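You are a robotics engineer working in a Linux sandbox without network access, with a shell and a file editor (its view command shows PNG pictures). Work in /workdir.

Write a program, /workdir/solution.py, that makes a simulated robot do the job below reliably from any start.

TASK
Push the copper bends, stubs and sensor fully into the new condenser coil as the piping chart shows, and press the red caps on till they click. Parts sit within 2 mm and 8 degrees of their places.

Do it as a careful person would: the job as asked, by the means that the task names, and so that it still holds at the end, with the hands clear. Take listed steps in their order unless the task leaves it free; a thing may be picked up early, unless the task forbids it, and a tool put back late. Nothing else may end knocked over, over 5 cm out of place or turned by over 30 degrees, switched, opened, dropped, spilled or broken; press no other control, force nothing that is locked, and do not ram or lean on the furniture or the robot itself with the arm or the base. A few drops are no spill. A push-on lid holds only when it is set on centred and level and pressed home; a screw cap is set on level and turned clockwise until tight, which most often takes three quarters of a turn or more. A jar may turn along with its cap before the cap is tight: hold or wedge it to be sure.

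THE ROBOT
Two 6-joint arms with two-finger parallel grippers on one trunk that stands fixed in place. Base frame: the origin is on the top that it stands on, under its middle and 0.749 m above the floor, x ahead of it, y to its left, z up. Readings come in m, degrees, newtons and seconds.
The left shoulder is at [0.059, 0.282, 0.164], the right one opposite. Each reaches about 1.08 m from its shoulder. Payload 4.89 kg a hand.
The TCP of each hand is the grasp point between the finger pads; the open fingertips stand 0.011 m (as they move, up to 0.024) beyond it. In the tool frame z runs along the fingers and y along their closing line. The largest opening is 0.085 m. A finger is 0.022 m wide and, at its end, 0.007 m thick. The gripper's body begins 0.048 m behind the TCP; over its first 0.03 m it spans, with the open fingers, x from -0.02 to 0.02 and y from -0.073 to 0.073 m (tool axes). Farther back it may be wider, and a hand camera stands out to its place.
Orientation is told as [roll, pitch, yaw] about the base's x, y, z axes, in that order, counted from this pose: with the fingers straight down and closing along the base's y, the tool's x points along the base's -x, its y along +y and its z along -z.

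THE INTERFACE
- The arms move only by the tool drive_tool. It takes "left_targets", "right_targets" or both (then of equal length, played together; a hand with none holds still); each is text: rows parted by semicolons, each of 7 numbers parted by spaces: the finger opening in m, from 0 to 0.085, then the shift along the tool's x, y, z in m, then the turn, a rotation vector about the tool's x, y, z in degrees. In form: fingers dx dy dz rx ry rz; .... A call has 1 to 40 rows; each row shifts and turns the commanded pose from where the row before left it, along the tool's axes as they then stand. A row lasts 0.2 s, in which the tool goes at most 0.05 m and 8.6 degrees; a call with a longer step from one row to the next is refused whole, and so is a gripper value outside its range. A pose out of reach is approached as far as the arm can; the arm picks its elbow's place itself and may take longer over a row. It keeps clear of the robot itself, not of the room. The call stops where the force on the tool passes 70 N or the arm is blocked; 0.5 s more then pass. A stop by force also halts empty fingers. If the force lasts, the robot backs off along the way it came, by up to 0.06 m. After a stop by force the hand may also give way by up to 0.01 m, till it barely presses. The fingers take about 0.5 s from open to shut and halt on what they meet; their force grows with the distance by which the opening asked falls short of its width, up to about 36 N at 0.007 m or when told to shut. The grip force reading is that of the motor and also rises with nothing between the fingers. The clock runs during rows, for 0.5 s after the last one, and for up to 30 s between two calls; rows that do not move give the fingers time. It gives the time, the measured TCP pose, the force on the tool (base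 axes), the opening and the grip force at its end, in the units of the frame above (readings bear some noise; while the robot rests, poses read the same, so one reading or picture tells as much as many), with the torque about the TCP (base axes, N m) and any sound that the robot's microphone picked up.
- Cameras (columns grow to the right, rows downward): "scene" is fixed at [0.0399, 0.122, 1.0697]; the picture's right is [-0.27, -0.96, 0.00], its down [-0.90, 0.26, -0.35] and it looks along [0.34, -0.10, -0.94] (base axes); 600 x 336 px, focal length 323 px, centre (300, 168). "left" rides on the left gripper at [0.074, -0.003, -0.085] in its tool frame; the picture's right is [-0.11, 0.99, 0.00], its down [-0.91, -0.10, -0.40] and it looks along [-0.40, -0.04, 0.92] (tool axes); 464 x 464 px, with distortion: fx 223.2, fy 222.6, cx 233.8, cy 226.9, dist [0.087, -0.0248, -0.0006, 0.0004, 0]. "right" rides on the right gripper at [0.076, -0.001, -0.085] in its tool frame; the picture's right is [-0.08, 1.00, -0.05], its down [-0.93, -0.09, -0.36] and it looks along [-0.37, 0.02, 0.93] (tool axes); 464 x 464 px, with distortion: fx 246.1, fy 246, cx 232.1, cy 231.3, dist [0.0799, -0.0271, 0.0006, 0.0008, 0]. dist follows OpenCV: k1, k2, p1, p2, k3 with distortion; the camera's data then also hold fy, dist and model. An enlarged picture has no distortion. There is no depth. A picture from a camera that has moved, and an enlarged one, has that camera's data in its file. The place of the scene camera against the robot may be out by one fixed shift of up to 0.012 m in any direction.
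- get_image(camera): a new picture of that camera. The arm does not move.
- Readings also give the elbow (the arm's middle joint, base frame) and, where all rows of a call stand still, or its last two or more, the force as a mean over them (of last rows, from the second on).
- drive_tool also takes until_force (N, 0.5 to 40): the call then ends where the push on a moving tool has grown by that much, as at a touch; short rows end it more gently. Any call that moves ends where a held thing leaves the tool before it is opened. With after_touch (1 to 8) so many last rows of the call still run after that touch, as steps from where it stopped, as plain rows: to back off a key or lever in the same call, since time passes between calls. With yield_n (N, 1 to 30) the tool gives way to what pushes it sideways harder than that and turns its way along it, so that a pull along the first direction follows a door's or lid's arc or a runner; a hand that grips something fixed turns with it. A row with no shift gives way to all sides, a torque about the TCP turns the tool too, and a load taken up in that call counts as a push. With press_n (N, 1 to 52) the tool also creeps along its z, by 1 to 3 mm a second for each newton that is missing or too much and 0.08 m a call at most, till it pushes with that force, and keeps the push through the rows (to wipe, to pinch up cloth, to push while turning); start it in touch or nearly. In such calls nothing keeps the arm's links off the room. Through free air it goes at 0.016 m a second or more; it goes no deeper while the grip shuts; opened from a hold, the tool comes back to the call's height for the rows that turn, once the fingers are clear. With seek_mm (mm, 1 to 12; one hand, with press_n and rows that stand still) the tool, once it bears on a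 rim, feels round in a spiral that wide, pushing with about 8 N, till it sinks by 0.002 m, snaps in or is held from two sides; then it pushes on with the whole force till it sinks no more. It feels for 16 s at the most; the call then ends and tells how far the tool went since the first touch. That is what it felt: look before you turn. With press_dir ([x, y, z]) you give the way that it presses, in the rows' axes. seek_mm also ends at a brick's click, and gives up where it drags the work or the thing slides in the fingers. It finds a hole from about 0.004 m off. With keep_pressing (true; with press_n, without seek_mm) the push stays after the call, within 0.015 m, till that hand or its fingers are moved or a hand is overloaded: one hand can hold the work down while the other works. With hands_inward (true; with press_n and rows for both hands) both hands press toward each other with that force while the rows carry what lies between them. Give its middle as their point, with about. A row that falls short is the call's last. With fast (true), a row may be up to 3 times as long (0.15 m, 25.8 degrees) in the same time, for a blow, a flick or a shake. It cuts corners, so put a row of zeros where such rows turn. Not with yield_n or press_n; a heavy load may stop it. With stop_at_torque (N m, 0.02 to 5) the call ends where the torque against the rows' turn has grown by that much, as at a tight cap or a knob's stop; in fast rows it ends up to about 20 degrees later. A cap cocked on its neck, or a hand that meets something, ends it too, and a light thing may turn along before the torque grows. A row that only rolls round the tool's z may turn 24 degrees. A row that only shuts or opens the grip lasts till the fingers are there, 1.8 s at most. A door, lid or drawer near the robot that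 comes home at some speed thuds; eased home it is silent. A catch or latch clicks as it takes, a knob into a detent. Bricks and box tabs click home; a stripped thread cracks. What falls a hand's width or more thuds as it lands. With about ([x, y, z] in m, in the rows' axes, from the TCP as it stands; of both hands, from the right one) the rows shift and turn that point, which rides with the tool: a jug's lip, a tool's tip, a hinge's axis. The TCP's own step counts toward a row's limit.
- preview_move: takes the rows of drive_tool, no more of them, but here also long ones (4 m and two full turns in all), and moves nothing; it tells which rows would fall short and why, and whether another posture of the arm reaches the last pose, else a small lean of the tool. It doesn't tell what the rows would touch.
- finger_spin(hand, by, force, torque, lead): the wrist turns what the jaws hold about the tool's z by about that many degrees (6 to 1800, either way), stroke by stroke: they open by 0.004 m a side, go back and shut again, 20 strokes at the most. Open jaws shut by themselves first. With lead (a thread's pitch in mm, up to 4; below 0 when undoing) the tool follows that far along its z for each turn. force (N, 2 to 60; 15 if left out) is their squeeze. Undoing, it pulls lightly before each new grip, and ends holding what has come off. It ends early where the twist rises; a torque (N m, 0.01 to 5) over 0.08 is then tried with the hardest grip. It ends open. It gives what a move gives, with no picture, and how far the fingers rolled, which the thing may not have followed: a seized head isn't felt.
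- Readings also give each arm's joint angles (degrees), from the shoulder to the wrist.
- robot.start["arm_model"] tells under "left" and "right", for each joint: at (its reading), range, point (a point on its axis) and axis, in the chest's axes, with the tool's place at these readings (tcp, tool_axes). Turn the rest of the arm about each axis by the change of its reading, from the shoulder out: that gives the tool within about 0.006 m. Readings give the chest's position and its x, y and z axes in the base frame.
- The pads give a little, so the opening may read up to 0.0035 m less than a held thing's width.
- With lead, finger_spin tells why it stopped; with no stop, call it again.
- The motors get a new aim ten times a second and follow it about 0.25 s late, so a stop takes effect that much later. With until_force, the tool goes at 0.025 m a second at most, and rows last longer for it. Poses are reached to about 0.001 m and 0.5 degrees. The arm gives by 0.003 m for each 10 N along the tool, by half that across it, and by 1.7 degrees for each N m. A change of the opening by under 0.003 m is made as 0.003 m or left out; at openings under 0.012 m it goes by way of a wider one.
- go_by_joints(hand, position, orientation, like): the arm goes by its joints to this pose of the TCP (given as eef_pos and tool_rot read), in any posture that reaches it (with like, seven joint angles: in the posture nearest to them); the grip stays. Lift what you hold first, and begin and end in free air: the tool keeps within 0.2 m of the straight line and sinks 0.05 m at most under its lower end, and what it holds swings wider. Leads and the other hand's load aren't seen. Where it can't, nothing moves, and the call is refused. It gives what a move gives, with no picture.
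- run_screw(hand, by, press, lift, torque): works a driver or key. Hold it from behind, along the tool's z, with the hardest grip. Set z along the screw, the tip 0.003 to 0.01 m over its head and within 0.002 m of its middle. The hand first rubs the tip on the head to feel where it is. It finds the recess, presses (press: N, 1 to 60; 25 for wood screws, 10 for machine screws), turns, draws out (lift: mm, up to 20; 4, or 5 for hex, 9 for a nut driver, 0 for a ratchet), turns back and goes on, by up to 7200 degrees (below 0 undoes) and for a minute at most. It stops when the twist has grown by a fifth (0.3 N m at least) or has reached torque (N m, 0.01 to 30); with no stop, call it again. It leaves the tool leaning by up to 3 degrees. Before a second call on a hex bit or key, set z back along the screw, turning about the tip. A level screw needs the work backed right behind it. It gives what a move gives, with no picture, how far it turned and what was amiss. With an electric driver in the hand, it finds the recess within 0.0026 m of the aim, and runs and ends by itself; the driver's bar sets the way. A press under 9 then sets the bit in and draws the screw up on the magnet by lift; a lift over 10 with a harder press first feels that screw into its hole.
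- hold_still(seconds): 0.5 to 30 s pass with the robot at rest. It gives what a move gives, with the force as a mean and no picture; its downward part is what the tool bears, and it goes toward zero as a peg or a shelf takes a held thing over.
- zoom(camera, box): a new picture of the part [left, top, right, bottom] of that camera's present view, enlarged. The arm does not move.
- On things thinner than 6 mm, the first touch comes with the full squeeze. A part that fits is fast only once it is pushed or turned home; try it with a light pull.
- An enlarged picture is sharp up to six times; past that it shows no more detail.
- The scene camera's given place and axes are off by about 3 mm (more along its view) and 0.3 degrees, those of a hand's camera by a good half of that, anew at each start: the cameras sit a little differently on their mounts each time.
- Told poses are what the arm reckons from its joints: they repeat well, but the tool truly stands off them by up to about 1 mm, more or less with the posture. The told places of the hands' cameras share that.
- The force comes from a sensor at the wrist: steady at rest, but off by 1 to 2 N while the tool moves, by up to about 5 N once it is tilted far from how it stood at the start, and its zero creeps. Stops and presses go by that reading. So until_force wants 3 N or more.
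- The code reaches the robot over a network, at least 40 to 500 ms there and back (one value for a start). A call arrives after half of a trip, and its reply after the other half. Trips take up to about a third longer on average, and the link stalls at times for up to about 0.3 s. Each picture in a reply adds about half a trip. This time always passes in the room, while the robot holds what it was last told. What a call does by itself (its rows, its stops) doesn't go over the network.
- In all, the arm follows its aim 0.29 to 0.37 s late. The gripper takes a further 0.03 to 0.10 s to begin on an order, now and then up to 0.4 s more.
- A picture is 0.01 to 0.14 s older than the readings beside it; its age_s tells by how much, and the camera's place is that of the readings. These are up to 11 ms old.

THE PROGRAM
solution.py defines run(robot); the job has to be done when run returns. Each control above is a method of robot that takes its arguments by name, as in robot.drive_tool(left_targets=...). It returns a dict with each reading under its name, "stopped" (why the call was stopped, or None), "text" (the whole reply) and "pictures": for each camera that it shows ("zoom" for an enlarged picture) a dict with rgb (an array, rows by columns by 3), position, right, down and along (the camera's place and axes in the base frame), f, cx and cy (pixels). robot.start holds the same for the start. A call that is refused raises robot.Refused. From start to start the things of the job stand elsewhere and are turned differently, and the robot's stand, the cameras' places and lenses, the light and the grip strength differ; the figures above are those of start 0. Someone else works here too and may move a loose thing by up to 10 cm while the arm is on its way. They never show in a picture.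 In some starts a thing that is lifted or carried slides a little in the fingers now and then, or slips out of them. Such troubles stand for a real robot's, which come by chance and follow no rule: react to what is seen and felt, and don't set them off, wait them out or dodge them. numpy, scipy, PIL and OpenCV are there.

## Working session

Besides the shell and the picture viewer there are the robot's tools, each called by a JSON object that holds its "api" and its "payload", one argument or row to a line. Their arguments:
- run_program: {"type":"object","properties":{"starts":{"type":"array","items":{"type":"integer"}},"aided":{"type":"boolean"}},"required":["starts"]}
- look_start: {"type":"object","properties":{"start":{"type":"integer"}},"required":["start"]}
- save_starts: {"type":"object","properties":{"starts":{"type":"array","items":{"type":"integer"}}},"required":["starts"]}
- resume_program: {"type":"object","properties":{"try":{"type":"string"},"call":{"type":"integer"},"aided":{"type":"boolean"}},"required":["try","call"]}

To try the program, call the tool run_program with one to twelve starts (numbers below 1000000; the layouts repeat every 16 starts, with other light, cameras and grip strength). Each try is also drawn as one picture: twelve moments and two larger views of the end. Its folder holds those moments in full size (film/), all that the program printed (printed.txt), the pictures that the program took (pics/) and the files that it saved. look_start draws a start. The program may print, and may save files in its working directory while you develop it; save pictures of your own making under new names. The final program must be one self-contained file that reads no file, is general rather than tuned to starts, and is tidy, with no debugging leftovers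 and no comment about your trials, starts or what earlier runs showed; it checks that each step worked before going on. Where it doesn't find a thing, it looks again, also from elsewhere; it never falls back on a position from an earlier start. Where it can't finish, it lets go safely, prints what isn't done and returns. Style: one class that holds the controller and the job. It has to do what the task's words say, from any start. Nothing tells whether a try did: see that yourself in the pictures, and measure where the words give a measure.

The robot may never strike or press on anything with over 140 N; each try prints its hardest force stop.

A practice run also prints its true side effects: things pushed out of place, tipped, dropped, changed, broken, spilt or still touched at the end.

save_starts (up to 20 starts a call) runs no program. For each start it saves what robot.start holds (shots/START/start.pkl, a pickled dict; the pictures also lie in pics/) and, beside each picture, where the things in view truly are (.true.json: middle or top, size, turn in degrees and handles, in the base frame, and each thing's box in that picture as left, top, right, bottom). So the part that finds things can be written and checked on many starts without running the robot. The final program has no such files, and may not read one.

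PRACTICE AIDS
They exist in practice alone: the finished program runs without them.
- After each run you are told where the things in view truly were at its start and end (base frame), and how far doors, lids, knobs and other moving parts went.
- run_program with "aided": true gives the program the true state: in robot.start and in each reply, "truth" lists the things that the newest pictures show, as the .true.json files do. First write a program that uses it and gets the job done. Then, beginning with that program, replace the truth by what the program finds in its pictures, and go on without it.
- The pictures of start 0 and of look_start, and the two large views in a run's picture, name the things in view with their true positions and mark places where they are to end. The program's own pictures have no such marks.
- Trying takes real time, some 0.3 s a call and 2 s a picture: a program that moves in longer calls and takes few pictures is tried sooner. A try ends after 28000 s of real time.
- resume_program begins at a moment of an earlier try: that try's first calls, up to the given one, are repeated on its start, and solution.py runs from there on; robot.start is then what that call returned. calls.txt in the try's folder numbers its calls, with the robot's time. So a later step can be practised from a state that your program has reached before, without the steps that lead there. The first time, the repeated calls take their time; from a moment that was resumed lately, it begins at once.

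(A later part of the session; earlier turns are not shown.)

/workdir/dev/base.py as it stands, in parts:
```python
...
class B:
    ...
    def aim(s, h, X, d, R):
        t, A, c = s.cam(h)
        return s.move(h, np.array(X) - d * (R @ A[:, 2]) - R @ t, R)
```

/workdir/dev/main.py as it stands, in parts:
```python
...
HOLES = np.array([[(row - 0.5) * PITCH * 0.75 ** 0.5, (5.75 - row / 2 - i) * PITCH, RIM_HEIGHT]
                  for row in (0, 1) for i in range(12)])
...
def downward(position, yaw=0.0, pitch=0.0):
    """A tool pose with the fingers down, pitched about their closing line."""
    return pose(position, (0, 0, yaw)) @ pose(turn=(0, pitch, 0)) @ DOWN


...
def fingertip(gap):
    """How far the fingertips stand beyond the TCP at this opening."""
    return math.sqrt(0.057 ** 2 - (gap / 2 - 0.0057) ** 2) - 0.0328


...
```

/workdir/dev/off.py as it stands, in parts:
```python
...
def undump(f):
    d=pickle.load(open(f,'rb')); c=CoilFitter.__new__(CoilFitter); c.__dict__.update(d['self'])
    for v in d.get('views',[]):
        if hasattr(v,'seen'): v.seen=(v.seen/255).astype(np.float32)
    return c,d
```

```bash
cd /workdir && sed -n 880,1340p dev/main.py
```

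```text
        points, normals = self.outline(kind, frame, view)
        normals = normals * pixels_per_metre(view, frame[:3, 3])
        pixels, offsets = project(view, apply(frame, points)), np.linspace(-reach, reach, 31)
        lines = pixels[:, None] + normals[:, None] * offsets[:, None]
        step = 0.0005 * normals[:, None]
        fall = sample(view.warmth, lines - step) - sample(view.warmth, lines + step)
        if kind == "sensor":
            fall[points[:, 2] > 0.02105 * self.scale] *= -1
        fall *= np.exp(-(offsets / reach) ** 2 / 2)
        seen = np.minimum(sample(view.seen, pixels + 0.0015 * normals), sample(view.seen, pixels)) > 0.5
        plain = ramp(fall.max(1), 0.03, 0.12) * (fall.argmax(1) % 30 > 0)
        return points[seen], normals[seen], offsets[fall.argmax(1)][seen], plain[seen]

    def refine(self, kind, frame, views, spread):
        """Pulls a pose onto the edges in the views, as far as spread (shift, turn) makes likely."""
        pivot, change = pose(apply(frame, self.shape(kind).middle)), np.zeros(6)

        def changed(amounts):
            return pivot @ pose(*(amounts * spread).reshape(2, 3)) @ inv(pivot) @ frame

        for reach in (0.004, 0.003, 0.0025, 0.002, 0.0015, 0.0012):
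            rows, wanted = [np.eye(6)], [-change]
            nudged = [changed(change + 0.01 * axis) for axis in np.vstack([np.zeros(6), np.eye(6)])]
            for view in views:
                points, normals, off, plain = self.edges(kind, nudged[0], view, reach)
                out = np.array([(project(view, apply(trial, points)) * normals).sum(1) for trial in nudged])
                weight = np.sqrt(plain / (1 + (3 * off / reach) ** 2) ** 2) / 0.001
                rows.append(((out[1:] - out[0]) * 100 * weight / (normals ** 2).sum(1)).T)
                wanted.append(off * weight)
            change = change + np.linalg.lstsq(np.vstack(rows), np.concatenate(wanted), rcond=None)[0]
        return changed(change)

    def agreement(self, kind, frame, views):
        """From 0 to 1: how well the part's colour fills its silhouette and ends there."""
        inside, union = 0.0, 1.0
        for view in views:
            cell = pixels_per_metre(view, frame[:3, 3]) / 2000
            rings = self.shape(kind).rings[3 * (kind == "sensor"):]
            mask, corner = silhouette(project(view, apply(frame, rings)) / cell, 14)
            pixels = (np.indices(mask.shape)[::-1].transpose(1, 2, 0) + corner) * cell
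            seen = sample(view.seen, pixels)
            colour = sample(view.masks[COLOUR.get(kind, "copper")], pixels) * seen
            inside += (colour * mask).sum()
            union += (np.maximum(seen, 0.1) * mask + colour * (1 - mask)).sum()
        return inside / union

    def sharpness(self, kind, frame, views):
        """The share of the part's visible outline that lies on an edge in the views."""
        found = [self.edges(kind, frame, view, 0.002)[2:] for view in views]
        off, plain = (np.concatenate(values) for values in zip(*found))
        return (plain * ramp(abs(off), 0.0012, 0.0005)).sum() / (len(off) + 10)

    def best_fit(self, guesses, shifts, views, spread):
        """The part, of these guesses, that explains close views best."""
        fits = []
        for kind, frame in self.match(guesses, shifts, views)[:4]:
            frame = self.refine(kind, frame, views, spread)
            quality = math.sqrt(self.agreement(kind, frame, views) * self.sharpness(kind, frame, views))
            fits.append(SimpleNamespace(kind=kind, pose=frame, quality=quality))
        return max(fits, key=lambda fit: fit.quality)

    def resting_guesses(self, colour, point):
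        """Every way in which a part of this colour may rest near the point."""
        foot, near = pose((*point[:2], self.work[2, 3])), np.arange(-0.021, 0.022, 0.0015)
        guesses = [(kind, foot @ stance) for kind in HEIGHT if COLOUR.get(kind, "copper") == colour
                   for stance in self.stances(kind)]
        return guesses, grid(near, near, (0, 0.004, 0.008, 0.016)).reshape(-1, 3)

    def find_parts(self, views):
        """The loose parts on which overlapping views of the bench agree."""
        space = apply(self.work, grid(np.arange(-0.33, 0.385, 0.003), np.arange(-0.62, 0.6, 0.003),
                                      (0.008, 0.018, 0.03, 0.042, 0.054)))
        pixels = [project(view, space) for view in views]
        count = sum(sample(view.seen, where) for view, where in zip(views, pixels))
        found = []
        for colour in ("copper", "red", "blue"):
            votes = sum(sample(view.masks[colour] * view.seen, where) for view, where in zip(views, pixels))
            solid = ((votes / np.maximum(count, 1.4)).max(2) > 0.6).astype(np.uint8)
            _, _, stats, middles = cv2.connectedComponentsWithStats(cv2.dilate(solid, np.ones((3, 3))))
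            for (_, _, wide, long, area), (column, row) in zip(stats[1:], middles[1:]):
                point = space[round(row), round(column), 1]
                showing = [view for view in views if sample(view.seen, project(view, point[None]))[0] > 0.5]
                showing = sorted(showing, key=lambda view: norm(view.camera[:3, 3] - point))[:4]
                if showing and area > 12 and max(wide, long) < 45:
                    kind, frame = self.match(*self.resting_guesses(colour, point), showing)[0]
                    found.append(SimpleNamespace(kind=kind, pose=frame, failures=0, examined=False,
                                                 quality=self.agreement(kind, frame, showing)))
        parts = []
        for part in sorted(found, key=lambda part: -part.quality):
            if part.quality > 0.3 and all(norm(self.middle(part) - self.middle(kept)) > 0.018 for kept in parts):
                parts.append(part)
        return parts

    def middle(self, part):
        return apply(part.pose, self.shape(part.kind).middle)

    def survey(self):
        """Looks over the whole bench, each time from somewhat different places."""
        shift = (0.0, -0.05, 0.04)[self.surveys % 3]
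        self.surveys += 1
        views = []
        for hand in (self.worker, OTHER[self.worker]):
            self.set_gap(hand, WIDE)
            for x, y in ((0.0, 0.09), (0.2, 0.09), (0.2, 0.28), (0.0, 0.28), (0.0, 0.46), (0.2, 0.46)):
                place = np.array([x + shift, (y + shift / 2) * SIDE[hand], 0.33])
                choices = [(8 * (ahead + up), self.work @ downward(place + [ahead, 0, up], 0, 100 * ahead))
                           for ahead in (0, 0.04, 0.08, 0.14) for up in (0, 0.03, 0.06)]
                self.travel(hand, self.easiest(hand, choices, WIDE, 0.025))
                views.append(self.look_down(hand, apply(self.work, place * [1, 1, 0])))
        self.parts = self.find_parts(views)

    def examine(self, hand, part):
        """Settles a part's kind and pose by close views from two or three sides."""
        views = []
        for _ in range(3):
            point = self.middle(part)
            self.travel(hand, self.vantage(hand, point, views))
            views.append(self.look_down(hand, point, 0.06))
            if len(views) > 1:
                fit = self.best_fit(*self.resting_guesses(COLOUR.get(part.kind, "copper"), point), views,
                                    np.array([0.005, 0.005, 0.002, 3, 3, 15]))
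                if fit.quality > 0.7:
                    break
        if fit.quality < 0.5:
            self.forget(part)
            raise RuntimeError(f"no {NAME[part.kind]} is there on a closer look")
        part.kind, part.pose, part.quality, part.examined = fit.kind, fit.pose, fit.quality, True

    def forget(self, part):
        self.parts = [other for other in self.parts if other is not part]

    def look_at_held(self, hand):
        """The other hand's picture of this one's fingers, placed in the tool frame by their outline."""
        point = np.array([0, 0, 0.03])
        view = self.look(OTHER[hand], apply(self.tool(hand), point))
        view.camera = inv(self.tool(hand)) @ view.camera
        self.mark_colours(view, point)
        coloured = np.clip(sum(view.masks.values()), 0, 1)
        dark = ramp(np.percentile(view.light, 70) - view.light, 0.3, 0.5)
        view.seen = 1 - dark * (1 - coloured)
        eye, cells = view.camera[:3, 3], grid(np.arange(-45, 125), np.arange(-170, 171)) * 0.0003
        plane = cells @ np.array([[0, 0, 1], unit(np.cross(eye, [0, 0, 1]))])
        fingers = crossed(eye, plane[20:-20, 20:-20] - eye, finger_solids(self.state[hand + "_opening"]))
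        shown = sample((2 * dark - 1) * (1 - coloured), project(view, plane))
        score = cv2.matchTemplate(shown, 2 * fingers.astype(np.float32) - 1, cv2.TM_CCORR)
        column, row = cv2.minMaxLoc(blurred(score, 1.5))[3]
        view.camera = pose(plane[20, 20] - plane[row, column]) @ view.camera
        return view

    def measure_held(self, hand):
        """Shows the part to the other hand, which measures how it sits in the fingers."""
        watcher, side, held = OTHER[hand], SIDE[hand], self.held
        posts = [self.work @ downward((0.085, -side * y, 0.235), 90 * side, -64) for y in (0.3, 0.34, 0.26, 0.4)]
        if min(norm(post - self.aim[watcher]) for post in posts) > 0.05:
            self.set_gap(watcher, WIDE)
            self.travel(watcher, self.easiest(watcher, zip(range(4), posts), WIDE, 0.015))
        views = []
        for yaws in ((35, -35, 145, -145), None):
            yaws = yaws or (-yaw, 180 - yaw)
            shows = [(0, self.work @ downward((0.085, side * 0.04, 0.24), yaw)) for yaw in yaws]
            show = self.easiest(hand, shows, self.gap[hand], 0.02)
            yaw = turn_of(inv(self.work) @ show @ DOWN)[2]
            self.travel(hand, show)
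            self.check_grip(hand)
            views.append(self.look_at_held(hand))
        pinch, near = pose((0, 0, 0.018)), np.arange(-0.012, 0.0125, 0.001)
        guesses = [(held.kind, pinch @ pose(turn=(0, swing, 0)) @ inv(pinch) @ held.pose)
                   for swing in range(-48, 49, 8)]
        fit = self.best_fit(guesses, grid(near, 0, near).reshape(-1, 3), views,
                            np.array([0.004, 0.0005, 0.004, 2, 10, 2]))
        if fit.quality < 0.5:
            raise RuntimeError(f"the {NAME[held.kind]} is not seen well in the fingers")
        held.pose = fit.pose

    # ------------------------------------------------------------------ choosing grips

    def grips(self, kind, frame):
        """The ways to take a resting part by either hand, cheapest first."""
        found = []
        for turns, width, edge, shoulder, cost in GRIPS[kind]:
            for turn, pitch, aside in itertools.product(turns, range(-60, 61, 15), (0, -0.006, 0.006)):
                height = (edge + shoulder * min(abs(math.tan(math.radians(pitch))), 1)) * self.scale
                grip = downward((0, 0, height), turn, pitch) @ pose((aside, 0, -fingertip(width)))
                tool = frame @ grip
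                if abs(tool[2, 1]) > 0.35 or tool[2, 2] > -0.45:
                    continue
                for hand in SIDE:
                    joints = joints_for(hand, tool)
                    if joints is not None:
                        price = (cost + abs(pitch) / 20 + 3 * (1 + tool[2, 2]) + 120 * abs(aside)
                                 + abs(joints[5] - joints[0]) / 300 + max(75 - joints[2], 0) / 12
                                 - 3 * SIDE[hand] * (tool[1, 3] - self.work[1, 3] / 2) + 0.3 * (hand != self.worker))
                        found.append(SimpleNamespace(hand=hand, tool=tool, hold=inv(grip), cost=price,
                                                     width=width * self.scale, gap=round(width + 0.012, 3)))
        return sorted(found, key=lambda grip: grip.cost)

    def room(self, hand, tool, gap, solids):
        """The least clearance on the way straight down to this pose."""
        least = 1.0
        for height in (0, 0.06, 0.015, 0.035):
            least = min(least, self.clearance(hand, raised(tool, height), gap, solids))
            if least < 0.001:
                break
        return least

    def cheapest(self, choices, solids, usable=None):
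        """Of choices sorted by cost, the best once lack of room is counted in; None if none fits."""
        best, least = None, np.inf
        for choice in choices:
            if choice.cost >= least:
                break
            room = self.room(choice.hand, choice.tool, choice.gap, solids)
            cost = choice.cost + 3 * max(1 - room / 0.008, 0) ** 2
            if room >= 0.001 and cost < least and (usable is None or usable(choice)):
                best, least = choice, cost
        return best

    def placings(self, hand, hold, width, targets):
        """The tool poses that put a part so held at these (cost, pose, slot), cheapest first."""
        found = []
        for cost, frame, slot in targets:
            tool = frame @ inv(hold)
            joints = joints_for(hand, tool) if tool[2, 2] < -0.4 else None
            if joints is not None:
                price = cost + abs(joints[5] - joints[0]) / 200 + abs(joints[4] - 90) / 60
                found.append(SimpleNamespace(hand=hand, tool=tool, pose=frame, slot=slot, cost=price,
                                             gap=round(width + 0.007, 3)))
        return sorted(found, key=lambda placing: placing.cost)

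    def way_in(self, kind, hand, hold, width, solids):
        """How a part so held goes into an open slot, or None."""
        targets = [(-6 * SIDE[hand] * slot.pose[1, 3], self.seat(hand, slot) @ pose(turn=(0, 0, turn)), slot)
                   for slot in self.open_slots(kind) for turn in GRIPS[kind][0][0]]
        return self.cheapest(self.placings(hand, hold, width, targets), solids)

    def way_down(self, kind, hand, hold, width, solids, moves):
        """How to set a part so held on free bench, at most so many moves from its slot, or None."""
        spots = apply(self.work, grid(np.arange(-0.14, 0.31, 0.02), np.arange(-0.4, 0.41, 0.02), 0).reshape(-1, 3))
        worth = np.minimum(distances(spots, solids), 0.09)
        worth[norm(abs(spots[:, :2]) - abs(SHOULDER[:2]), axis=1) < 0.27] = 0
        stances = self.stances(kind, 30)
        if moves == 1:
            stances = [pose(turn=(0, 0, yaw)) for yaw in range(0, 360, 30)]
        targets = []
        while worth.max() > 0.04 and len(targets) < 6 * len(stances):
            spot = spots[worth.argmax()]
            targets += [(-20 * worth.max(), pose(spot) @ stance, None) for stance in stances]
            worth[norm(spots - spot, axis=1) < 0.12] = 0
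        return self.cheapest(self.placings(hand, hold, width, targets), solids,
                             lambda rest: self.way_up(kind, rest.pose, solids, moves))

    def way_up(self, kind, frame, solids, moves, hands=tuple(SIDE)):
        """The best grip from which a resting part gets into a slot in so many moves, or None."""
        def leads_on(grip):
            if moves == 1:
                return self.way_in(kind, grip.hand, grip.hold, grip.width, solids)
            return self.way_down(kind, grip.hand, grip.hold, grip.width, solids, moves - 1)

        return self.cheapest([grip for grip in self.grips(kind, frame) if grip.hand in hands], solids, leads_on)

    def plan_grip(self, part, most=3):
        solids = self.obstacles(but=part)
        for moves in range(1, most + 1):
            grip = self.way_up(part.kind, part.pose, solids, moves)
            if grip:
                return grip
        return None

    # ------------------------------------------------------------------ handling one part

    def check_grip(self, hand):
        if not -0.004 < self.state[hand + "_opening"] - self.held.width < 0.006:
            kind, self.held = self.held.kind, None
            raise RuntimeError(f"the {NAME[kind]} is not in the fingers")

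    def pick(self, part, grip):
        hand, solids = grip.hand, self.obstacles(but=part)
        self.worker = hand
        self.set_gap(hand, grip.gap)
        back = unit(np.array([0, 0, 1]) - grip.tool[2, 1] * grip.tool[:3, 1])
        self.travel(hand, pose(0.02 * back + [0, 0, 0.04]) @ grip.tool, [grip.tool])
        view = self.look_down(hand, self.middle(part), 0.05)
        frame = self.refine(part.kind, part.pose, [view], np.array([0.002, 0.002, 1e-5, 0.01, 0.01, 1]))
        if len(self.edges(part.kind, frame, view, 0.002)[0]) < 25:
            frame = part.pose
        elif self.sharpness(part.kind, frame, [view]) < 0.35:
            raise RuntimeError(f"the {NAME[part.kind]} is no longer where it was")
        tool = frame @ inv(grip.hold)
        self.go(hand, pose(0.02 * back) @ tool, tool, until_force=10)
        self.set_gap(hand, 0)
        self.held = SimpleNamespace(kind=part.kind, pose=inv(self.tool(hand)) @ frame, width=grip.width)
        self.check_grip(hand)
        self.forget(part)
        load, gap = self.load(hand), round(grip.width, 3)

        def lift_room(shift):
            return min(self.clearance(hand, pose((*shift, height)) @ tool, gap, solids, load=load)
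                       for height in (0.02, 0.04, 0.06))

        shift = max(grid((0, -0.006, 0.006), (0, -0.006, 0.006)).reshape(-1, 2),
                    key=lambda shift: min(lift_room(shift), 0.005) - norm(shift) / 10)
        self.go(hand, raised(tool, 0.003), pose((*shift, 0.012)) @ tool, pose((*shift, 0.06)) @ tool, step=0.02)
        self.check_grip(hand)

    def let_go(self, hand, gap, height):
        self.set_gap(hand, gap)
        self.held = None
        self.go(hand, raised(self.aim[hand], height), step=0.02)

    def set_down(self, rest):
        hand, kind = rest.hand, self.held.kind
        self.travel(hand, raised(rest.tool, 0.05), [rest.tool])
        self.check_grip(hand)
        self.go(hand, raised(rest.tool, 0.005), until_force=8)
        self.feel_down(hand, raised(rest.tool, -0.005), 3)
        self.parts.append(SimpleNamespace(kind=kind, pose=rest.pose, quality=1.0, failures=0, examined=False))
        self.let_go(hand, rest.gap + 0.006, 0.06)

    def insert(self, placing):
        """Leads the part in as far as its tight fit and lets go; False if it would not enter."""
        hand, tool, depth = placing.hand, placing.tool, DEPTH[placing.slot.kind]
        above = raised(tool, depth + 0.03)
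        self.travel(hand, above, [tool])
        self.check_grip(hand)
        self.clicked = False
        if self.follow(hand, [raised(tool, depth + 0.002)], until_force=8):
            for attempt in range(3):
                if attempt == 2:
                    self.press(hand, 10, 3, seek_mm=4)
                goal = raised(self.aim[hand], tool[2, 3] - self.aim[hand][2, 3] - 0.006)
                left = self.feel_down(hand, goal, 9) - 0.006
                if -0.0025 < left < 0.0045:
                    placing.slot.filled = True
                    self.let_go(hand, placing.gap, 0.035)
                    return True
                if not 0 < left < depth + 0.002:
                    break
        self.go(hand, raised(self.aim[hand], above[2, 3] - self.aim[hand][2, 3]), step=0.01)
        return False

    def press_home(self, hand, slot):
        """Presses on the part with the shut fingertips, and checks how deep it then sits."""
        top = apply(self.seat(hand, slot), (0, 0, HEIGHT[slot.kind] * self.scale + fingertip(0)))
        yaw = turn_of(self.seat(hand, slot))[2]
        above = self.easiest(hand, [(0, downward(top + [0, 0, 0.015], yaw + turn)) for turn in ALL_ROUND], 0, 0.008,
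                             lambda tool: self.clearance(hand, raised(tool, -0.011), 0, self.obstacles()) > 0.002)
        self.set_gap(hand, 0)
        self.travel(hand, above)
        self.follow(hand, [raised(above, -0.018)], 0.0025, until_force=5)
        proud = self.tool(hand)[2, 3] - top[2]
        for rows in (6, 12):
            if -0.002 < proud < 0.007:
                proud = self.press(hand, PRESS_FORCE, rows) - top[2]
            if proud < SEATED_WITHIN:
                break
        slot.filled = proud > -0.002
        slot.home = slot.filled and proud < SEATED_WITHIN
        self.go(hand, raised(self.aim[hand], 0.04), step=0.02)
        if not slot.home:
            raise RuntimeError(f"the {NAME[slot.kind]} at {slot.label} is {1000 * proud:+.1f} mm from home")

    def handle(self, part, kinds):
        """Brings a part into its slot, or to a free spot where it can be gripped better."""
        grip = self.plan_grip(part, 1)
        self.examine(grip.hand if grip else "left" if part.pose[1, 3] > 0 else "right", part)
        if part.kind not in kinds or not self.open_slots(part.kind):
            return
        grip = self.plan_grip(part)
        if grip is None:
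            raise RuntimeError(f"the {NAME[part.kind]} cannot be gripped where it is")
        self.pick(part, grip)
        for _ in range(3):
            self.measure_held(grip.hand)
            placing = self.way_in(part.kind, grip.hand, self.held.pose, grip.width, self.obstacles())
            if placing is None:
                break
            if self.insert(placing):
                self.press_home(grip.hand, placing.slot)
                return
        self.put_aside()

    def put_aside(self):
        held = self.held
        for moves in (1, 2):
            rest = self.way_down(held.kind, self.worker, held.pose, held.width, self.obstacles(), moves)
            if rest:
                self.set_down(rest)
                return
        raise RuntimeError(f"there is no room to set the {NAME[held.kind]} down")

    def recover(self):
        """After a step that failed: frees the hands and lifts them out of the work."""
        for hand in SIDE:
            if self.tool(hand)[2, 3] < self.work[2, 3] + 0.2:
                if self.held is None and self.gap[hand] == 0 < self.state[hand + "_opening"] - 0.003:
                    self.set_gap(hand, self.state[hand + "_opening"] + 0.008)
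                self.follow(hand, [raised(self.aim[hand], 0.05)], 0.02)
        if self.held is not None:
            self.put_aside()

    # ------------------------------------------------------------------ the job

    def prepare(self):
        for hand in SIDE:
            x, y, z = self.aim[hand][:3, 3]
            self.go(hand, raised(self.aim[hand], max(0.38 - z, 0)), downward((min(x, 0.45), y, 0.38)))
        coil = self.find_coil()
        for hand in ("right", "left"):
            self.place_coil(hand, coil)
            coil = self.calibrate(hand, coil)
        self.worker = "left"
        self.read_chart()
        self.survey()

    def attempt(self, step, *arguments):
        try:
            step(*arguments)
            return True
        except RuntimeError as trouble:
            print("Setback:", trouble)
            return False

    def do_stage(self, kinds):
        searches = 0
        for _ in range(8 + 3 * sum(slot.kind in kinds for slot in self.slots)):
            wanted = [kind for kind in kinds if self.open_slots(kind)]
            choice = [part for part in self.parts if part.kind in wanted and part.failures < 3]
            if not wanted or (not choice and searches == 3):
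                return
            if not choice:
                searches += 1
                self.attempt(self.survey)
                continue
            part = min(choice, key=lambda part: 2 * part.failures + (part.pose[2, 2] < 0.9) + 2 * (part.quality < 0.45)
                       - SIDE[self.worker] * part.pose[1, 3])
            if not self.attempt(self.handle, part, kinds):
                part.failures += 1
                self.attempt(self.recover)

    def run(self):
        if self.attempt(self.prepare):
            for kinds in STAGES:
                self.do_stage(kinds)
        self.attempt(self.recover)
        for hand in SIDE:
            self.attempt(self.park, hand)
        undone = [f"{NAME[slot.kind]} at {slot.label}" for slot in self.slots if not slot.home]
        if undone or not self.slots:
            print("Not done:", ", ".join(undone) or "no part is fitted")
        else:
            print("All parts are pressed home.")


def run(robot):
    CoilFitter(robot).run()
```

```bash
cd /workdir && cat dev/hooks.py dev/off.py dev/t1.py dev/u.py mont.py tools_truth.py; ls; ls runs
```

```text
# ---- development hooks (not part of the final program)
import pickle, time, traceback, copy
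np.set_printoptions(precision=4, suppress=True, linewidth=220)
TN = {"short": "short return", "tall": "tall cross", "necked": "necked", "collared": "collared", "sensor": "coil sensor", "cap": "dust cap"}
LOG = []
def log(*a):
    LOG.append(' '.join(str(x) for x in a))
    open('log.txt', 'a').write(LOG[-1] + '\n')
def mm(v): return np.round(np.asarray(v) * 1000, 1)
class Rec:
    def __init__(s, r): s.r = r; s.start = r.start; s.Refused = r.Refused; s.truth = r.start.get('truth') or []; s.n = 0; s.pics = 0
    def __getattr__(s, name):
        def f(**kw):
            rep = getattr(s.r, name)(**kw); s.n += 1
            if name in ('zoom', 'get_image'): s.truth = rep.get('truth') or []; s.pics += 1
            if rep.get('stopped') and 'as much as was asked' not in rep['stopped']: log('   STOP call', s.n, rep['stopped'][:200])
            if name == 'drive_tool':
                ex = [l for l in rep['text'].split('\n') if not l.startswith(('left_', 'right_', 'right joints', 'left joints', 'chest', 't:', 'stopped'))]
                if ex: log('   NOTE call', s.n, 't', rep['t'], str(ex)[:300])
            return rep
        return f
def slim(views): return [SimpleNamespace(**{k: ((v * 255).astype(np.uint8) if k == 'seen' else v) for k, v in vars(w).items() if k not in ('masks', 'warmth', 'light')}) for w in views]
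class Dev(CoilFitter):
    k = 0
    def dump(s, tag, **kw):
        s.k += 1
        kw['self'] = {k: v for k, v in vars(s).items() if k != 'robot'}
        kw['self']['state'] = {k: v for k, v in s.state.items() if k != 'pictures'}
        kw['truth'] = s.robot.truth
        pickle.dump(kw, open('%03d_%s.pkl' % (s.k, tag), 'wb'))
    def true(s, kind, p):
        c = [t for t in s.robot.truth if TN[kind] in t['name']]
        if not c: return None
        t = min(c, key=lambda t: norm(np.array(t['centre']) - p))
        return t if norm(np.array(t['centre']) - p) < 0.03 else None
    def cmp(s, kind, T):
        p = apply(T, s.shape(kind).middle); t = s.true(kind, p)
        tilt = np.degrees(np.arccos(np.clip(T[2, 2], -1, 1))); yaw = np.degrees(np.arctan2(T[1, 0], T[0, 0]))
        o = f'{kind} at {mm(p)} tilt {tilt:.1f}'
        if t: o += f' ERR {mm(p - t["centre"])} truetilt {t["tilt"]}' + (f' dyaw {(yaw - t["yaw"] + 90) % 180 - 90:.1f}' if kind in SPAN else '')
        return o
    def fit_coil(s, views, coil, rim_height=None):
        s.dump('coil', views=views, coil=coil, rim=rim_height)
        r = super().fit_coil(views, coil, rim_height); log('coil', r[0], mm(r[1][:3, 3]), turn_of(r[1]), rim_height); return r
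    def locate_chart(s, view):
        s.dump('chart', views=[view]); r = super().locate_chart(view); log('chart', (inv(s.work) @ r[0])[:3, 3], s.decode_chart(r[1]) is not None); return r
    def find_parts(s, views):
        s.dump('survey', views=slim(views)); t = time.process_time()
        r = super().find_parts(views)
        log('survey', s.k, 'call', s.robot.n, 'cpu %.1f' % (time.process_time() - t))
        for p in r: log('    S %.2f' % p.quality, s.cmp(p.kind, p.pose))
        return r
    def best_fit(s, guesses, shifts, views, spread):
        r = super().best_fit(guesses, shifts, views, spread)
        s.dump('held' if s.held else 'fit', views=slim(views), guesses=guesses, shifts=shifts, spread=spread, result=r)
        if s.held:
            d = r.pose @ inv(s.held.pose)
            log('  held', s.k, 'q %.2f' % r.quality, 'foot moved', mm((r.pose - s.held.pose)[:3, 3]), np.round(turn_of(d), 1), s.cmp(r.kind, s.tool(s.worker) @ r.pose))
        else: log('  fit', s.k, len(views), 'q %.2f' % r.quality, s.cmp(r.kind, r.pose))
        return r
    def handle(s, part, kinds):
        log('HANDLE', part.kind, mm(s.middle(part)), 'call', s.robot.n, 't', s.state['t'], 'cpu %.0f' % time.process_time())
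        return super().handle(part, kinds)
    def pick(s, part, grip):
        log('  pick', grip.hand, 'w', mm(grip.width), 'cost %.1f' % grip.cost, 'tooltilt %.0f' % np.degrees(np.arccos(min(1, -grip.tool[2, 2]))), 'room', mm(s.room(grip.hand, grip.tool, grip.gap, s.obstacles(but=part))), 'q', np.round(joints_for(grip.hand, grip.tool)), 'call', s.robot.n)
        super().pick(part, grip); log('  picked', mm(s.state[grip.hand + '_opening']), 't', s.state['t'])
    def feel_down(s, hand, goal, force):
        r = super().feel_down(hand, goal, force); log('  feel', mm(s.tool(hand)[:3, 3] - (s.tgt if s.tgt is not None else goal)[:3, 3]), s.state[hand + '_wrist_force']); return r
    tgt = None
    def insert(s, placing):
        log('  insert', placing.slot.label, 'tooltilt %.0f' % np.degrees(np.arccos(min(1, -placing.tool[2, 2]))), 'room', mm(s.room(placing.hand, placing.tool, placing.gap, s.obstacles())), 'call', s.robot.n); s.tgt = placing.tool
        try: r = super().insert(placing)
        finally: s.tgt = None
        if not r: log('  INSERT FAILED')
        return r
    def set_down(s, rest):
        log('  SETDOWN', mm(rest.pose[:3, 3]), 'upright' if rest.pose[2, 2] > .9 else 'lying', 'call', s.robot.n); return super().set_down(rest)
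    top = None
    def press(s, hand, force, rows=6, **o):
        a = s.tool(hand)[:3, 3]; r = super().press(hand, force, rows, **o)
        if s.top is not None: log('  press', s.pk, hand, 'from', mm(a - s.top), 'to', mm(s.tool(hand)[:3, 3] - s.top), s.state[hand + '_wrist_force'], 'click' if s.clicked else '')
        return r
    def press_home(s, hand, slot):
        s.top = apply(s.seat(hand, slot), (0, 0, HEIGHT[slot.kind] * s.scale + fingertip(0))); s.pk = slot.kind
        try: return super().press_home(hand, slot)
        finally: s.top = None
    def attempt(s, step, *a):
        def f(*a):
            try: return step(*a)
            except RuntimeError as e:
                log('SETBACK', e, 'call', s.robot.n, 't', s.state['t'], [f.name for f in traceback.extract_tb(e.__traceback__)][1:]); s.dump('setback'); raise
        return super().attempt(f, *a)
    def final(s):
        if not s.robot.start.get('truth') or not s.slots: return
        seen = {}
        for h, y in (('left', 0.1), ('right', -0.1)):
            s.set_gap(h, WIDE); s.travel(h, s.work @ downward((0.0, y, 0.25)))
            for dy in (-0.05, 0.05):
                s.look(h, apply(s.work, (0, y + dy, 0.1)), 0.08)
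                for i, sl in enumerate(s.slots):
                    t = s.true(sl.kind, apply(s.work @ sl.pose, s.shape(sl.kind).middle))
                    if t: seen[i] = t
        for i, sl in enumerate(s.slots):
            t = seen.get(i)
            log('FINAL', sl.kind, sl.label, *((mm(t['centre'] - apply(s.work @ sl.pose, s.shape(sl.kind).middle)), t['tilt'], t['foot_top_z']) if t else ['MISSING']))
def run(robot):
    t = time.time(); d = Dev(Rec(robot))
    try:
        d.run(); log('END', sum(s.home for s in d.slots), 'calls', d.robot.n, 'pics', d.robot.pics, 't', d.state['t'], 'real %.0f cpu %.0f' % (time.time() - t, time.process_time()))
        d.final()
    except Exception:
        log(traceback.format_exc()); print('CRASH'); d.dump('crash')
import sys, os; os.environ['OMP_NUM_THREADS']='1'; os.environ['OPENBLAS_NUM_THREADS']='1'
sys.path[:0]=['/workdir/dev','/workdir']
import pickle, glob, time, json
import main as M
from main import *
from mont import mont
from tools_truth import truth
np.set_printoptions(precision=4, suppress=True, linewidth=220)
def mm(v): return np.round(np.asarray(v) * 1000, 1)
KN={"short return bend":"short","tall crossover bend":"tall","necked liquid stub":"necked","collared gas stub":"collared","blue coil sensor":"sensor","red dust cap":"cap"}
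def layout(i):
    P=[]
    for s in range(i%16,56,16):
        for t in truth(s):
            if t['name'] in KN and all(norm(np.array(t['centre'])-p['centre'])>.01 for p in P): P.append(t)
    return P
def fresh(s):
    return CoilFitter(SimpleNamespace(start=pickle.load(open(f'/workdir/shots/{s}/start.pkl','rb'))))
def undump(f):
    d=pickle.load(open(f,'rb')); c=CoilFitter.__new__(CoilFitter); c.__dict__.update(d['self'])
    for v in d.get('views',[]):
        if hasattr(v,'seen'): v.seen=(v.seen/255).astype(np.float32)
    return c,d
from off import *
import u
for s in (4,10,15,30):
    c=fresh(s)
    for h in SIDE: print(joints_for(h,c.tool(h)),c.state[h+'_joint angles'], norm(arm_frames(h,joints_for(h,c.tool(h)))[3]-c.tool(h)))
    fs=sorted(glob.glob(f'/workdir/runs/007_start{s}/*.pkl'))
    V=[c.view_of('right',u.load(fs[k])[0]) for k in (2,3)]
    t=time.time(); coil=c.spot_coil(V[0]); coil=c.fit_coil(V,coil)[0]; print(coil,time.time()-t); c.place_coil('right',coil); c.place_coil('left',coil)
    t=time.time(); fr,col=c.locate_chart(c.view_of('right',u.load([f for f in fs if 'chart_' in f][0])[0])); print((inv(c.work)@fr)[:3,3],c.decode_chart(col),time.time()-t); c.chart=fr
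    V=[]
    for f in fs[:12]:
        pic,c.state=u.load(f); h='left' if 'left' in f else 'right'
        c.look=lambda *a: c.view_of(h,pic)
        V.append(c.look_down(h,c.tool(h)[:3,3]*[1,1,0]))
    t=time.time(); P=c.find_parts(V); print('parts',len(P),time.time()-t)
    L=layout(s)
    for p in P:
        t=min(L,key=lambda t:norm(t['centre']-c.middle(p))); e=c.middle(p)-t['centre']
        if norm(e)>.005 or KN[t['name']]!=p.kind or p.quality<.55 or (p.pose[2,2]<.5)!=(t['tilt']>45): print('  ',p.kind,'%.2f'%p.quality,mm(c.middle(p)),p.pose[2,2].round(1),(t['name'],mm(e),t['tilt']) if norm(e)<.03 else None)
    print('  missing',[(t['name'],t['centre']) for t in L if min(norm(t['centre']-c.middle(p)) for p in P)>.02])
import pickle, glob, json, sys, numpy as np, cv2
sys.path.insert(0,'/workdir')
from mont import mont
from scipy.spatial.transform import Rotation as Rot
DOWN = np.diag([-1.0, 1.0, -1.0])
def rpy(r, p, y): return Rot.from_euler('xyz', [r, p, y], degrees=True).as_matrix() @ DOWN
def load(f):
    d=pickle.load(open(f,'rb')); c=list(d['pictures'].values())[0]; return c,d['state']
def proj(c,X):
    q=(X-c['position'])@np.array([c['right'],c['down'],c['along']]).T
    x=q[...,0]/q[...,2]; y=q[...,1]/q[...,2]
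    if 'dist' in c:
        k1,k2,p1,p2,k3=c['dist']; r=x*x+y*y; s=1+k1*r+k2*r*r
        x,y=x*s+2*p1*x*y+p2*(r+2*x*x),y*s+p1*(r+2*y*y)+2*p2*x*y
    return np.stack([x*c['f']+c['cx']-.5,y*c.get('fy',c['f'])+c['cy']-.5],-1)
def rect(c,O,a,b,ar,br,ppm=8,grid=5,gamma=1):
    A,Bv=np.meshgrid(np.arange(ar[0],ar[1],1/ppm),np.arange(br[0],br[1],1/ppm))
    uv=proj(c,np.array(O)+A[...,None]*np.array(a)/1000+Bv[...,None]*np.array(b)/1000).astype(np.float32)
    im=cv2.remap((255*(c['rgb'][...,::-1]/255)**gamma).astype(np.uint8),uv[...,0],uv[...,1],cv2.INTER_LINEAR)
    if not grid: return im
    o=im.copy()
    for v in range(int(np.ceil(ar[0]/grid))*grid,ar[1],grid):
        x=int((v-ar[0])*ppm); cv2.line(o,(x,0),(x,9999),(0,255,0))
    for v in range(int(np.ceil(br[0]/grid))*grid,br[1],grid):
        y=int((v-br[0])*ppm); cv2.line(o,(0,y),(9999,y),(0,255,0))
    im=cv2.addWeighted(im,.8,o,.2,0)
    for v in range(int(np.ceil(ar[0]/grid))*grid,ar[1],grid):
        if v%(2*grid)==0: cv2.putText(im,str(v),(int((v-ar[0])*ppm),10),0,.4,(0,255,255))
    for v in range(int(np.ceil(br[0]/grid))*grid,br[1],grid):
        if v%(2*grid)==0: cv2.putText(im,str(v),(0,int((v-br[0])*ppm)),0,.4,(0,255,255))
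    return im
import sys, cv2, numpy as np
def mont(out, ims, cols, scale=1.0, labels=None):
    ims=[cv2.resize(i,None,fx=scale,fy=scale,interpolation=cv2.INTER_CUBIC if scale>1 else cv2.INTER_AREA) for i in ims]
    h=max(i.shape[0] for i in ims); w=max(i.shape[1] for i in ims)
    rows=(len(ims)+cols-1)//cols
    M=np.zeros((rows*h,cols*w,3),np.uint8)
    for k,i in enumerate(ims):
        if i.ndim==2: i=np.dstack([i]*3)
        M[k//cols*h:k//cols*h+i.shape[0],k%cols*w:k%cols*w+i.shape[1]]=i
        if labels: cv2.putText(M,labels[k],(k%cols*w+3,k//cols*h+14),0,0.45,(0,255,255),1)
    cv2.imwrite(out,M)
if __name__=='__main__':
    fs=sys.argv[4:]
    mont(sys.argv[1],[cv2.imread(f) for f in fs],int(sys.argv[2]),float(sys.argv[3]),[f.replace('runs/','').replace('/pics','')[-32:-4] for f in fs])
import json
def truth(i):
    T={}
    for c in ('scene','left','right'):
        for t in json.load(open(f'/workdir/shots/{i}/pics/000_{c}.true.json'))['things']:
            t.pop('box',None)
            T[json.dumps(t)]=t
    return [T[k] for k in sorted(T)]
dev
mont.py
pics
runs
shots
solution.py
start0
tools_truth.py
002_start1
003_start0
006_start0
007_start10
007_start15
007_start30
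007_start4
008_start0
```

```bash
cd /workdir && cat dev/main.py dev/hooks.py > solution.py && python3 -c "import solution"
```

```text
(no output)
```

{"api": "run_program", "payload": {
  "starts": [0],
  "aided": true
}}

```text
start 0: the program ran to its end; ended at 51 s after 27 calls; force stops 0; side effects: none; picture: runs/009_start0/film.png
truly, at the start (base frame, m): short return bend middle [0.48, 0.374, 0.01], turned -121.0 degrees; short return bend middle [0.541, 0.283, 0.01], turned 82.0 degrees; short return bend middle [0.413, 0.41, 0.01], turned 75.0 degrees; short return bend middle [0.439, -0.16, 0.01], turned -117.0 degrees; short return bend middle [0.436, -0.428, 0.01], turned -75.0 degrees; short return bend middle [0.197, -0.427, 0.01], turned 73.0 degrees; short return bend middle [0.482, -0.335, 0.01], turned 116.0 degrees; tall crossover bend middle [0.374, 0.302, 0.026], turned -93.0 degrees; collared gas stub middle [0.444, 0.158, 0.017], turned -113.0 degrees; tall crossover bend middle [0.353, -0.319, 0.026], turned -92.0 degrees; collared gas stub middle [0.343, -0.43, 0.017], turned -91.0 degrees; blue coil sensor middle [0.379, 0.061, 0.012], turned 63.0 degrees; red dust cap middle [0.239, -0.09, 0.0], turned -61.0 degrees; red dust cap middle [0.446, -0.279, 0.0], turned 8.0 degrees; piping chart middle [0.584, -0.048, 0.122], turned -93.0 degrees; black test plug middle [0.39, 0.512, -0.002], turned 100.0 degrees
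truly, at the end (base frame, m): short return bend middle [0.48, 0.374, 0.01], turned -121.0 degrees; short return bend middle [0.541, 0.283, 0.01], turned 82.0 degrees; short return bend middle [0.413, 0.41, 0.01], turned 75.0 degrees; short return bend middle [0.439, -0.16, 0.01], turned -117.0 degrees; short return bend middle [0.436, -0.428, 0.01], turned -75.0 degrees; short return bend middle [0.197, -0.427, 0.01], turned 73.0 degrees; short return bend middle [0.482, -0.335, 0.01], turned 116.0 degrees; tall crossover bend middle [0.374, 0.302, 0.026], turned -93.0 degrees; necked liquid stub middle [0.24, 0.064, 0.014], turned -95.0 degrees; collared gas stub middle [0.444, 0.158, 0.017], turned -113.0 degrees; tall crossover bend middle [0.353, -0.319, 0.026], turned -92.0 degrees; necked liquid stub middle [0.365, -0.396, 0.014], turned -8.0 degrees; collared gas stub middle [0.343, -0.43, 0.017], turned -91.0 degrees; blue coil sensor middle [0.379, 0.061, 0.012], turned 63.0 degrees; red dust cap middle [0.239, -0.09, 0.0], turned -61.0 degrees; red dust cap middle [0.446, -0.279, 0.0], turned 8.0 degrees
Setback: the right hand was held up
Not done: no part is fitted
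```

```bash
cd /workdir/runs/009_start0 && cat log.txt; cut -c1-200 calls.txt | tail -12; ls . pics
```

```text
coil [ 0.318  -0.0118  0.089  -1.8652  1.0011] [ 0.   0.1 -0.2] [-0.0142 -0.09    0.0389] None
coil [ 0.3193 -0.0124  0.0886 -1.94    1.0028] [0.9 0.6 0.4] [-0.1214 -0.3164  0.0791] None
  feel [-0.1 -0.2  7.8] [-0.6, -0.3, 0.0]
SETBACK the right hand was held up call 24 t 42.2 ['prepare', 'calibrate', 'go']
END 0 calls 27 pics 8 t 50.6 real 35 cpu 1
16 27.9 s zoom
17 30.3 s drive_tool
18 30.5 s zoom
19 32.5 s drive_tool
20 34.2 s drive_tool
21 35.9 s drive_tool
22 38.7 s drive_tool
23 40.1 s drive_tool
24 42.2 s drive_tool
25 43.6 s drive_tool
26 46.2 s drive_tool
27 50.6 s drive_tool
.:
001_coil.pkl
002_coil.pkl
003_setback.pkl
calls.txt
film
film.png
log.txt
pics
printed.txt
solution.py

pics:
000_left.json
000_left.png
000_right.json
000_right.png
000_scene.json
000_scene.png
005_right.json
005_right.png
007_right.json
007_right.png
010_zoom.json
010_zoom.png
012_zoom.json
012_zoom.png
015_zoom.json
015_zoom.png
017_zoom.json
017_zoom.png
020_zoom.json
020_zoom.png
022_zoom.json
022_zoom.png
```

```bash
cd /workdir/dev && python3 -c "
from off import *
c,d=undump('../runs/009_start0/003_setback.pkl')
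print(c.state['text']); print(c.aim['right']); print(c.work@downward(HOLES[6]*c.scale+[0,0,fingertip(0)+.05]))
"; cat e3.py e4.py base.py; grep -n "press" ../runs/008_start0/printed.txt | head -40
```

```text
t: 42.2
left_eef_pos: [0.45, 0.2841, 0.3801]
left_tool_rot: [0.0, -0.1, 0.0]
left_wrist_force: [0.4, -0.3, -0.3]
left_torque: [0.03, 0.07, -0.01]
left_opening: 0.0853
left_grip_force: 0.0
left_joint angles: [0.3, -13.5, 0.0, 96.9, 83.5, 90.0, 0.3]
left_elbow: [-0.0389, 0.413, 0.5769]
right_eef_pos: [0.306, -0.0185, 0.1585]
right_tool_rot: [0.0, -0.2, -1.9]
right_wrist_force: [-0.1, 0.0, -0.5]
right_torque: [0.0, -0.03, -0.01]
right_opening: 0.0
right_grip_force: 27.2
right_joint angles: [42.0, 1.0, 0.0, 117.8, 118.9, 90.1, 43.9]
right_elbow: [0.061, -0.41, 0.589]
right joints allow a turn about the tool's z of: [130.0, -210.0]
chest position: [0.0001, 0.0001, 0.1639]
chest axes: [[1.0, 0.0, 0.0], [0.0, 1.0, 0.0], [0.0, 0.0, 1.0]]
[[-0.9994  0.0332  0.0035  0.306 ]
 [ 0.0332  0.9995 -0.0001 -0.0185]
 [-0.0035  0.     -1.      0.1585]
 [ 0.      0.      0.      1.    ]]
[[-0.9994  0.0339  0.      0.3056]
 [ 0.0339  0.9994  0.     -0.0198]
 [ 0.      0.     -1.      0.1625]
 [ 0.      0.      0.      1.    ]]
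def run(robot):
    b = B(robot)
    t0 = time.time()
    for h, sg in (('right', -1), ('left', 1)):
        p, R = b.pose(h)
        b.move(h, [0.55, p[1], 0.34], rpy(0, 0, 0))
    b.move('left', [0.45, 0.42, 0.34])
    for h, pts in (('right', [(0.55, -0.32), (0.55, -0.12), (0.32, -0.12), (0.34, -0.32), (0.34, -0.54), (0.55, -0.54)]),
                   ('left', [(0.55, 0.28), (0.55, 0.08), (0.32, 0.08), (0.34, 0.28), (0.34, 0.46), (0.55, 0.46)])):
        for x, y in pts:
            r = b.move(h, [x, y, 0.34], rpy(0, 0, 0), still=1)
            print(r[h + '_eef_pos'], r[h + '_tool_rot'], r[h + '_joint angles'])
            b.pic(h, 'survey_' + h)
    for h, y in (('right', -0.12), ('left', -0.02)):
        p, R = b.pose(h)
        b.move(h, [0.34, y, 0.34], rpy(0, 0, 0))
        for yaw in (-110, 0, 110):
            r = b.move(h, [0.33, y, 0.22], rpy(0, 0, yaw), still=1)
            print(r[h + '_eef_pos'], r[h + '_tool_rot'], r[h + '_joint angles'])
            b.pic(h, 'coil_' + h)
            if yaw == 0:
                b.zoom_at(h, [0.33, y, 0.07], 0.12, 'coilz_' + h)
        for k in range(3):
            r = b.move(h, [0.33, y, 0.22], rpy(0, 0, yaw))
            print('  again', r[h + '_eef_pos'], r[h + '_tool_rot'])
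        b.move(h, [0.34, y, 0.34], rpy(0, 0, 0))
        if h == 'right':
            b.move(h, [0.36, -0.10, 0.32], rpy(0, -42, 0), still=1)
            b.pic(h, 'chart_' + h)
            b.zoom(h, [70, 20, 394, 344], 'chartz_' + h)
        b.move(h, p, R)
    print('real', time.time() - t0)
def run(robot):
    b = B(robot); h = 'right'
    P = 0.031 * 1.012; yw = -0.032
    def hole(r, i):
        a, c = (r - .5) * P * .866, (5.75 - .5 * r - (i - 1)) * P
        return np.array([0.3182 + a * np.cos(yw) - c * np.sin(yw), -0.0107 + a * np.sin(yw) + c * np.cos(yw)])
    def show(tag, r):
        print(tag, r[h + '_eef_pos'], r[h + '_tool_rot'], r[h + '_wrist_force'], r[h + '_opening'], [l for l in r['text'].split('\n') if not l.startswith(('left', 'right_', 'right joints', 'chest', 't:'))])
    def tr(xy):
        r = b.zoom_at(h, [*xy, 0.09], 0.05)
        print('   TRUE', [(t['name'], t['centre'], t['yaw'], t['tilt'], t['foot_top_z']) for t in r['truth'] if np.hypot(*(np.array(t['centre'][:2]) - xy)) < 0.02])
    b.move('left', [0.45, 0.42, 0.34])
    b.move(h, [0.42, -0.35, 0.30], rpy(0, 0, 0))
    for k in range(3): show('still', b.drive(h, [[0.085, 0, 0, 0, 0, 0, 0]]))
    for k in range(8): show('0.2', b.drive(h, [[0.085, 0, 0, 0.0002, 0, 0, 0]]))
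    for k in range(6): show('2', b.drive(h, [[0.085, 0, 0, 0.002, 0, 0, 0]]))
    well = (hole(0, 7) * 3 + hole(0, 6)) / 4 + 0.029 * np.array([-np.cos(yw), -np.sin(yw)])
    jobs = [((0.439, -0.16, 0.029, 63), (hole(0, 12) + hole(1, 12)) / 2, -31.8, 0.086 + 0.038, 0.012),
            ((0.343, -0.43, 0.042, 90), hole(0, 11), 88, 0.086 + 0.051, 0.013),
            ((0.379, 0.061, 0.033, 0), well, 0, 0.083 + 0.042, 0.010),
            ((0.239, -0.09, 0.009, 0), hole(0, 11), 88, 0.127 + 0.018, 0.012)]
    for n, ((x, y, top, yaw), xy, yaw2, ztouch, up) in enumerate(jobs):
        R = rpy(0, 0, yaw)
        b.move(h, [x, y, 0.2], R, 0.03)
        b.move(h, [x, y, top + up], R, 0.03)
        r = b.grip(h, 0.0); show('grip', r)
        up = r[h + '_eef_pos'][2] - top
        b.move(h, [x, y, 0.2], R)
        R = rpy(0, 0, yaw2)
        b.move(h, [*xy, 0.2], R)
        print('target', xy, 'rim touch at', ztouch + up)
        show('hover', b.move(h, [*xy, ztouch + up + 0.004], R))
        tr(xy)
        show('touch', b.drive(h, [[0, 0, 0, 0.001, 0, 0, 0]] * 30, until_force=4))
        if n >= 2:
            show('seek', b.drive(h, [[0, 0, 0, 0, 0, 0, 0]] * 3, press_n=25, seek_mm=3))
            show('push', b.drive(h, [[0, 0, 0, 0.0015, 0, 0, 0]] * 25, until_force=35))
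        else:
            for k in range(10):
                r = b.drive(h, [[0, 0, 0, 0.0015, 0, 0, 0]] * 2); show('step', r)
                if r[h + '_wrist_force'][2] > 45: break
        f = b.last[h + '_wrist_force'][2]
        show('relax', b.drive(h, [[0, 0, 0, -0.0003 * max(f, 0), 0, 0, 0]]))
        b.grip(h, b.last[h + '_opening'] + 0.008)
        b.move(h, [*xy, 0.2], R)
        tr(xy)
        b.grip(h, 0)
        b.move(h, [*xy, ztouch + 0.026], R)
        show('top', b.drive(h, [[0, 0, 0, 0.002, 0, 0, 0]] * 20, until_force=5))
        show('press', b.drive(h, [[0, 0, 0, 0, 0, 0, 0]] * 6, press_n=50))
        b.move(h, [*xy, 0.2], R)
        b.grip(h, 0.03)
        tr(xy)
import pickle, time
import numpy as np, cv2
from scipy.spatial.transform import Rotation as Rot
DOWN = np.diag([-1.0, 1.0, -1.0])
def rpy(r, p, y):
    return Rot.from_euler('xyz', [r, p, y], degrees=True).as_matrix() @ DOWN
class B:
    def __init__(s, robot):
        s.r = robot; s.last = robot.start; s.n = 0
        s.open = {h: 0.085 for h in ('left', 'right')}
    def pose(s, h):
        return np.array(s.last[h + '_eef_pos']), rpy(*s.last[h + '_tool_rot'])
    def rows(s, h, p, R, g, step=0.045, turn=8.0):
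        p0, R0 = s.pose(h)
        p = np.array(p, float)
        rv = Rot.from_matrix(R0.T @ R).as_rotvec()
        n = int(max(1, np.ceil(np.linalg.norm(p - p0) / step), np.ceil(np.degrees(np.linalg.norm(rv)) / turn)))
        out = []
        for i in range(n):
            Ri = R0 @ Rot.from_rotvec(rv * i / n).as_matrix()
            out.append([g, *(Ri.T @ (p - p0) / n), *np.degrees(rv / n)])
        return out
    def drive(s, h, rows, **kw):
        for i in range(0, len(rows), 40):
            t = '; '.join(' '.join('%.6f' % v for v in r) for r in rows[i:i + 40])
            s.last = s.r.drive_tool(**{h + '_targets': t}, **kw)
            if s.last['stopped']: print('STOP', s.last['stopped']); break
        return s.last
    def move(s, h, p, R=None, g=None, step=0.045, still=0, **kw):
        if R is None: R = s.pose(h)[1]
        if g is not None: s.open[h] = g
        return s.drive(h, s.rows(h, p, R, s.open[h], step) + [[s.open[h], 0, 0, 0, 0, 0, 0]] * still, **kw)
    def grip(s, h, g):
        s.open[h] = g
        return s.drive(h, [[g, 0, 0, 0, 0, 0, 0]] * 2)
    def save(s, rep, name):
        pickle.dump(dict(rep, state={k: v for k, v in s.last.items() if k != 'pictures'}), open('%03d_%s.pkl' % (s.n, name), 'wb')); s.n += 1
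        return rep
    def pic(s, cam, name='p'):
        return s.save(s.r.get_image(camera=cam), name)
    def zoom(s, cam, box, name='z'):
        return s.save(s.r.zoom(camera=cam, box=[int(v) for v in box]), name)
    def cam(s, h):
        c = s.r.start['pictures'][h]
        p0, R0 = np.array(s.r.start[h + '_eef_pos']), rpy(*s.r.start[h + '_tool_rot'])
        A = R0.T @ np.array([c['right'], c['down'], c['along']]).T
        return R0.T @ (c['position'] - p0), A, c
    def zoom_at(s, h, X, half, name='z'):
        t, A, c = s.cam(h); p, R = s.pose(h)
        q = (R @ A).T @ (np.array(X) - p - R @ t)
        x = q[:2] / q[2]; r2 = x @ x
        u = x * (1 + c['dist'][0] * r2 + c['dist'][1] * r2 * r2) * c['f'] + [c['cx'], c['cy']]
        w = min(max(half * c['f'] / q[2], 39), 231)
        u = np.clip(u, w, 464 - w)
        return s.zoom(h, [u[0] - w, u[1] - w, u[0] + w, u[1] + w], name)
    def aim(s, h, X, d, R):
        t, A, c = s.cam(h)
        return s.move(h, np.array(X) - d * (R @ A[:, 2]) - R @ t, R)
38:press [0.3136, -0.1819, 0.1373] [0.7, -0.2, -31.9] [-11.3, -1.7, 48.5] 0.0 []
60:press [0.3026, -0.1428, 0.1519] [-0.4, 0.1, 87.9] [-5.0, -3.9, 49.6] 0.0 []
76:press [0.2763, -0.009, 0.1294] [0.0, -0.5, 0.0] [-7.2, -10.5, 51.1] 0.0 []
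90:press [0.3028, -0.1427, 0.1566] [-0.5, 0.1, 87.6] [-4.3, -2.6, 48.2] 0.0 []
```

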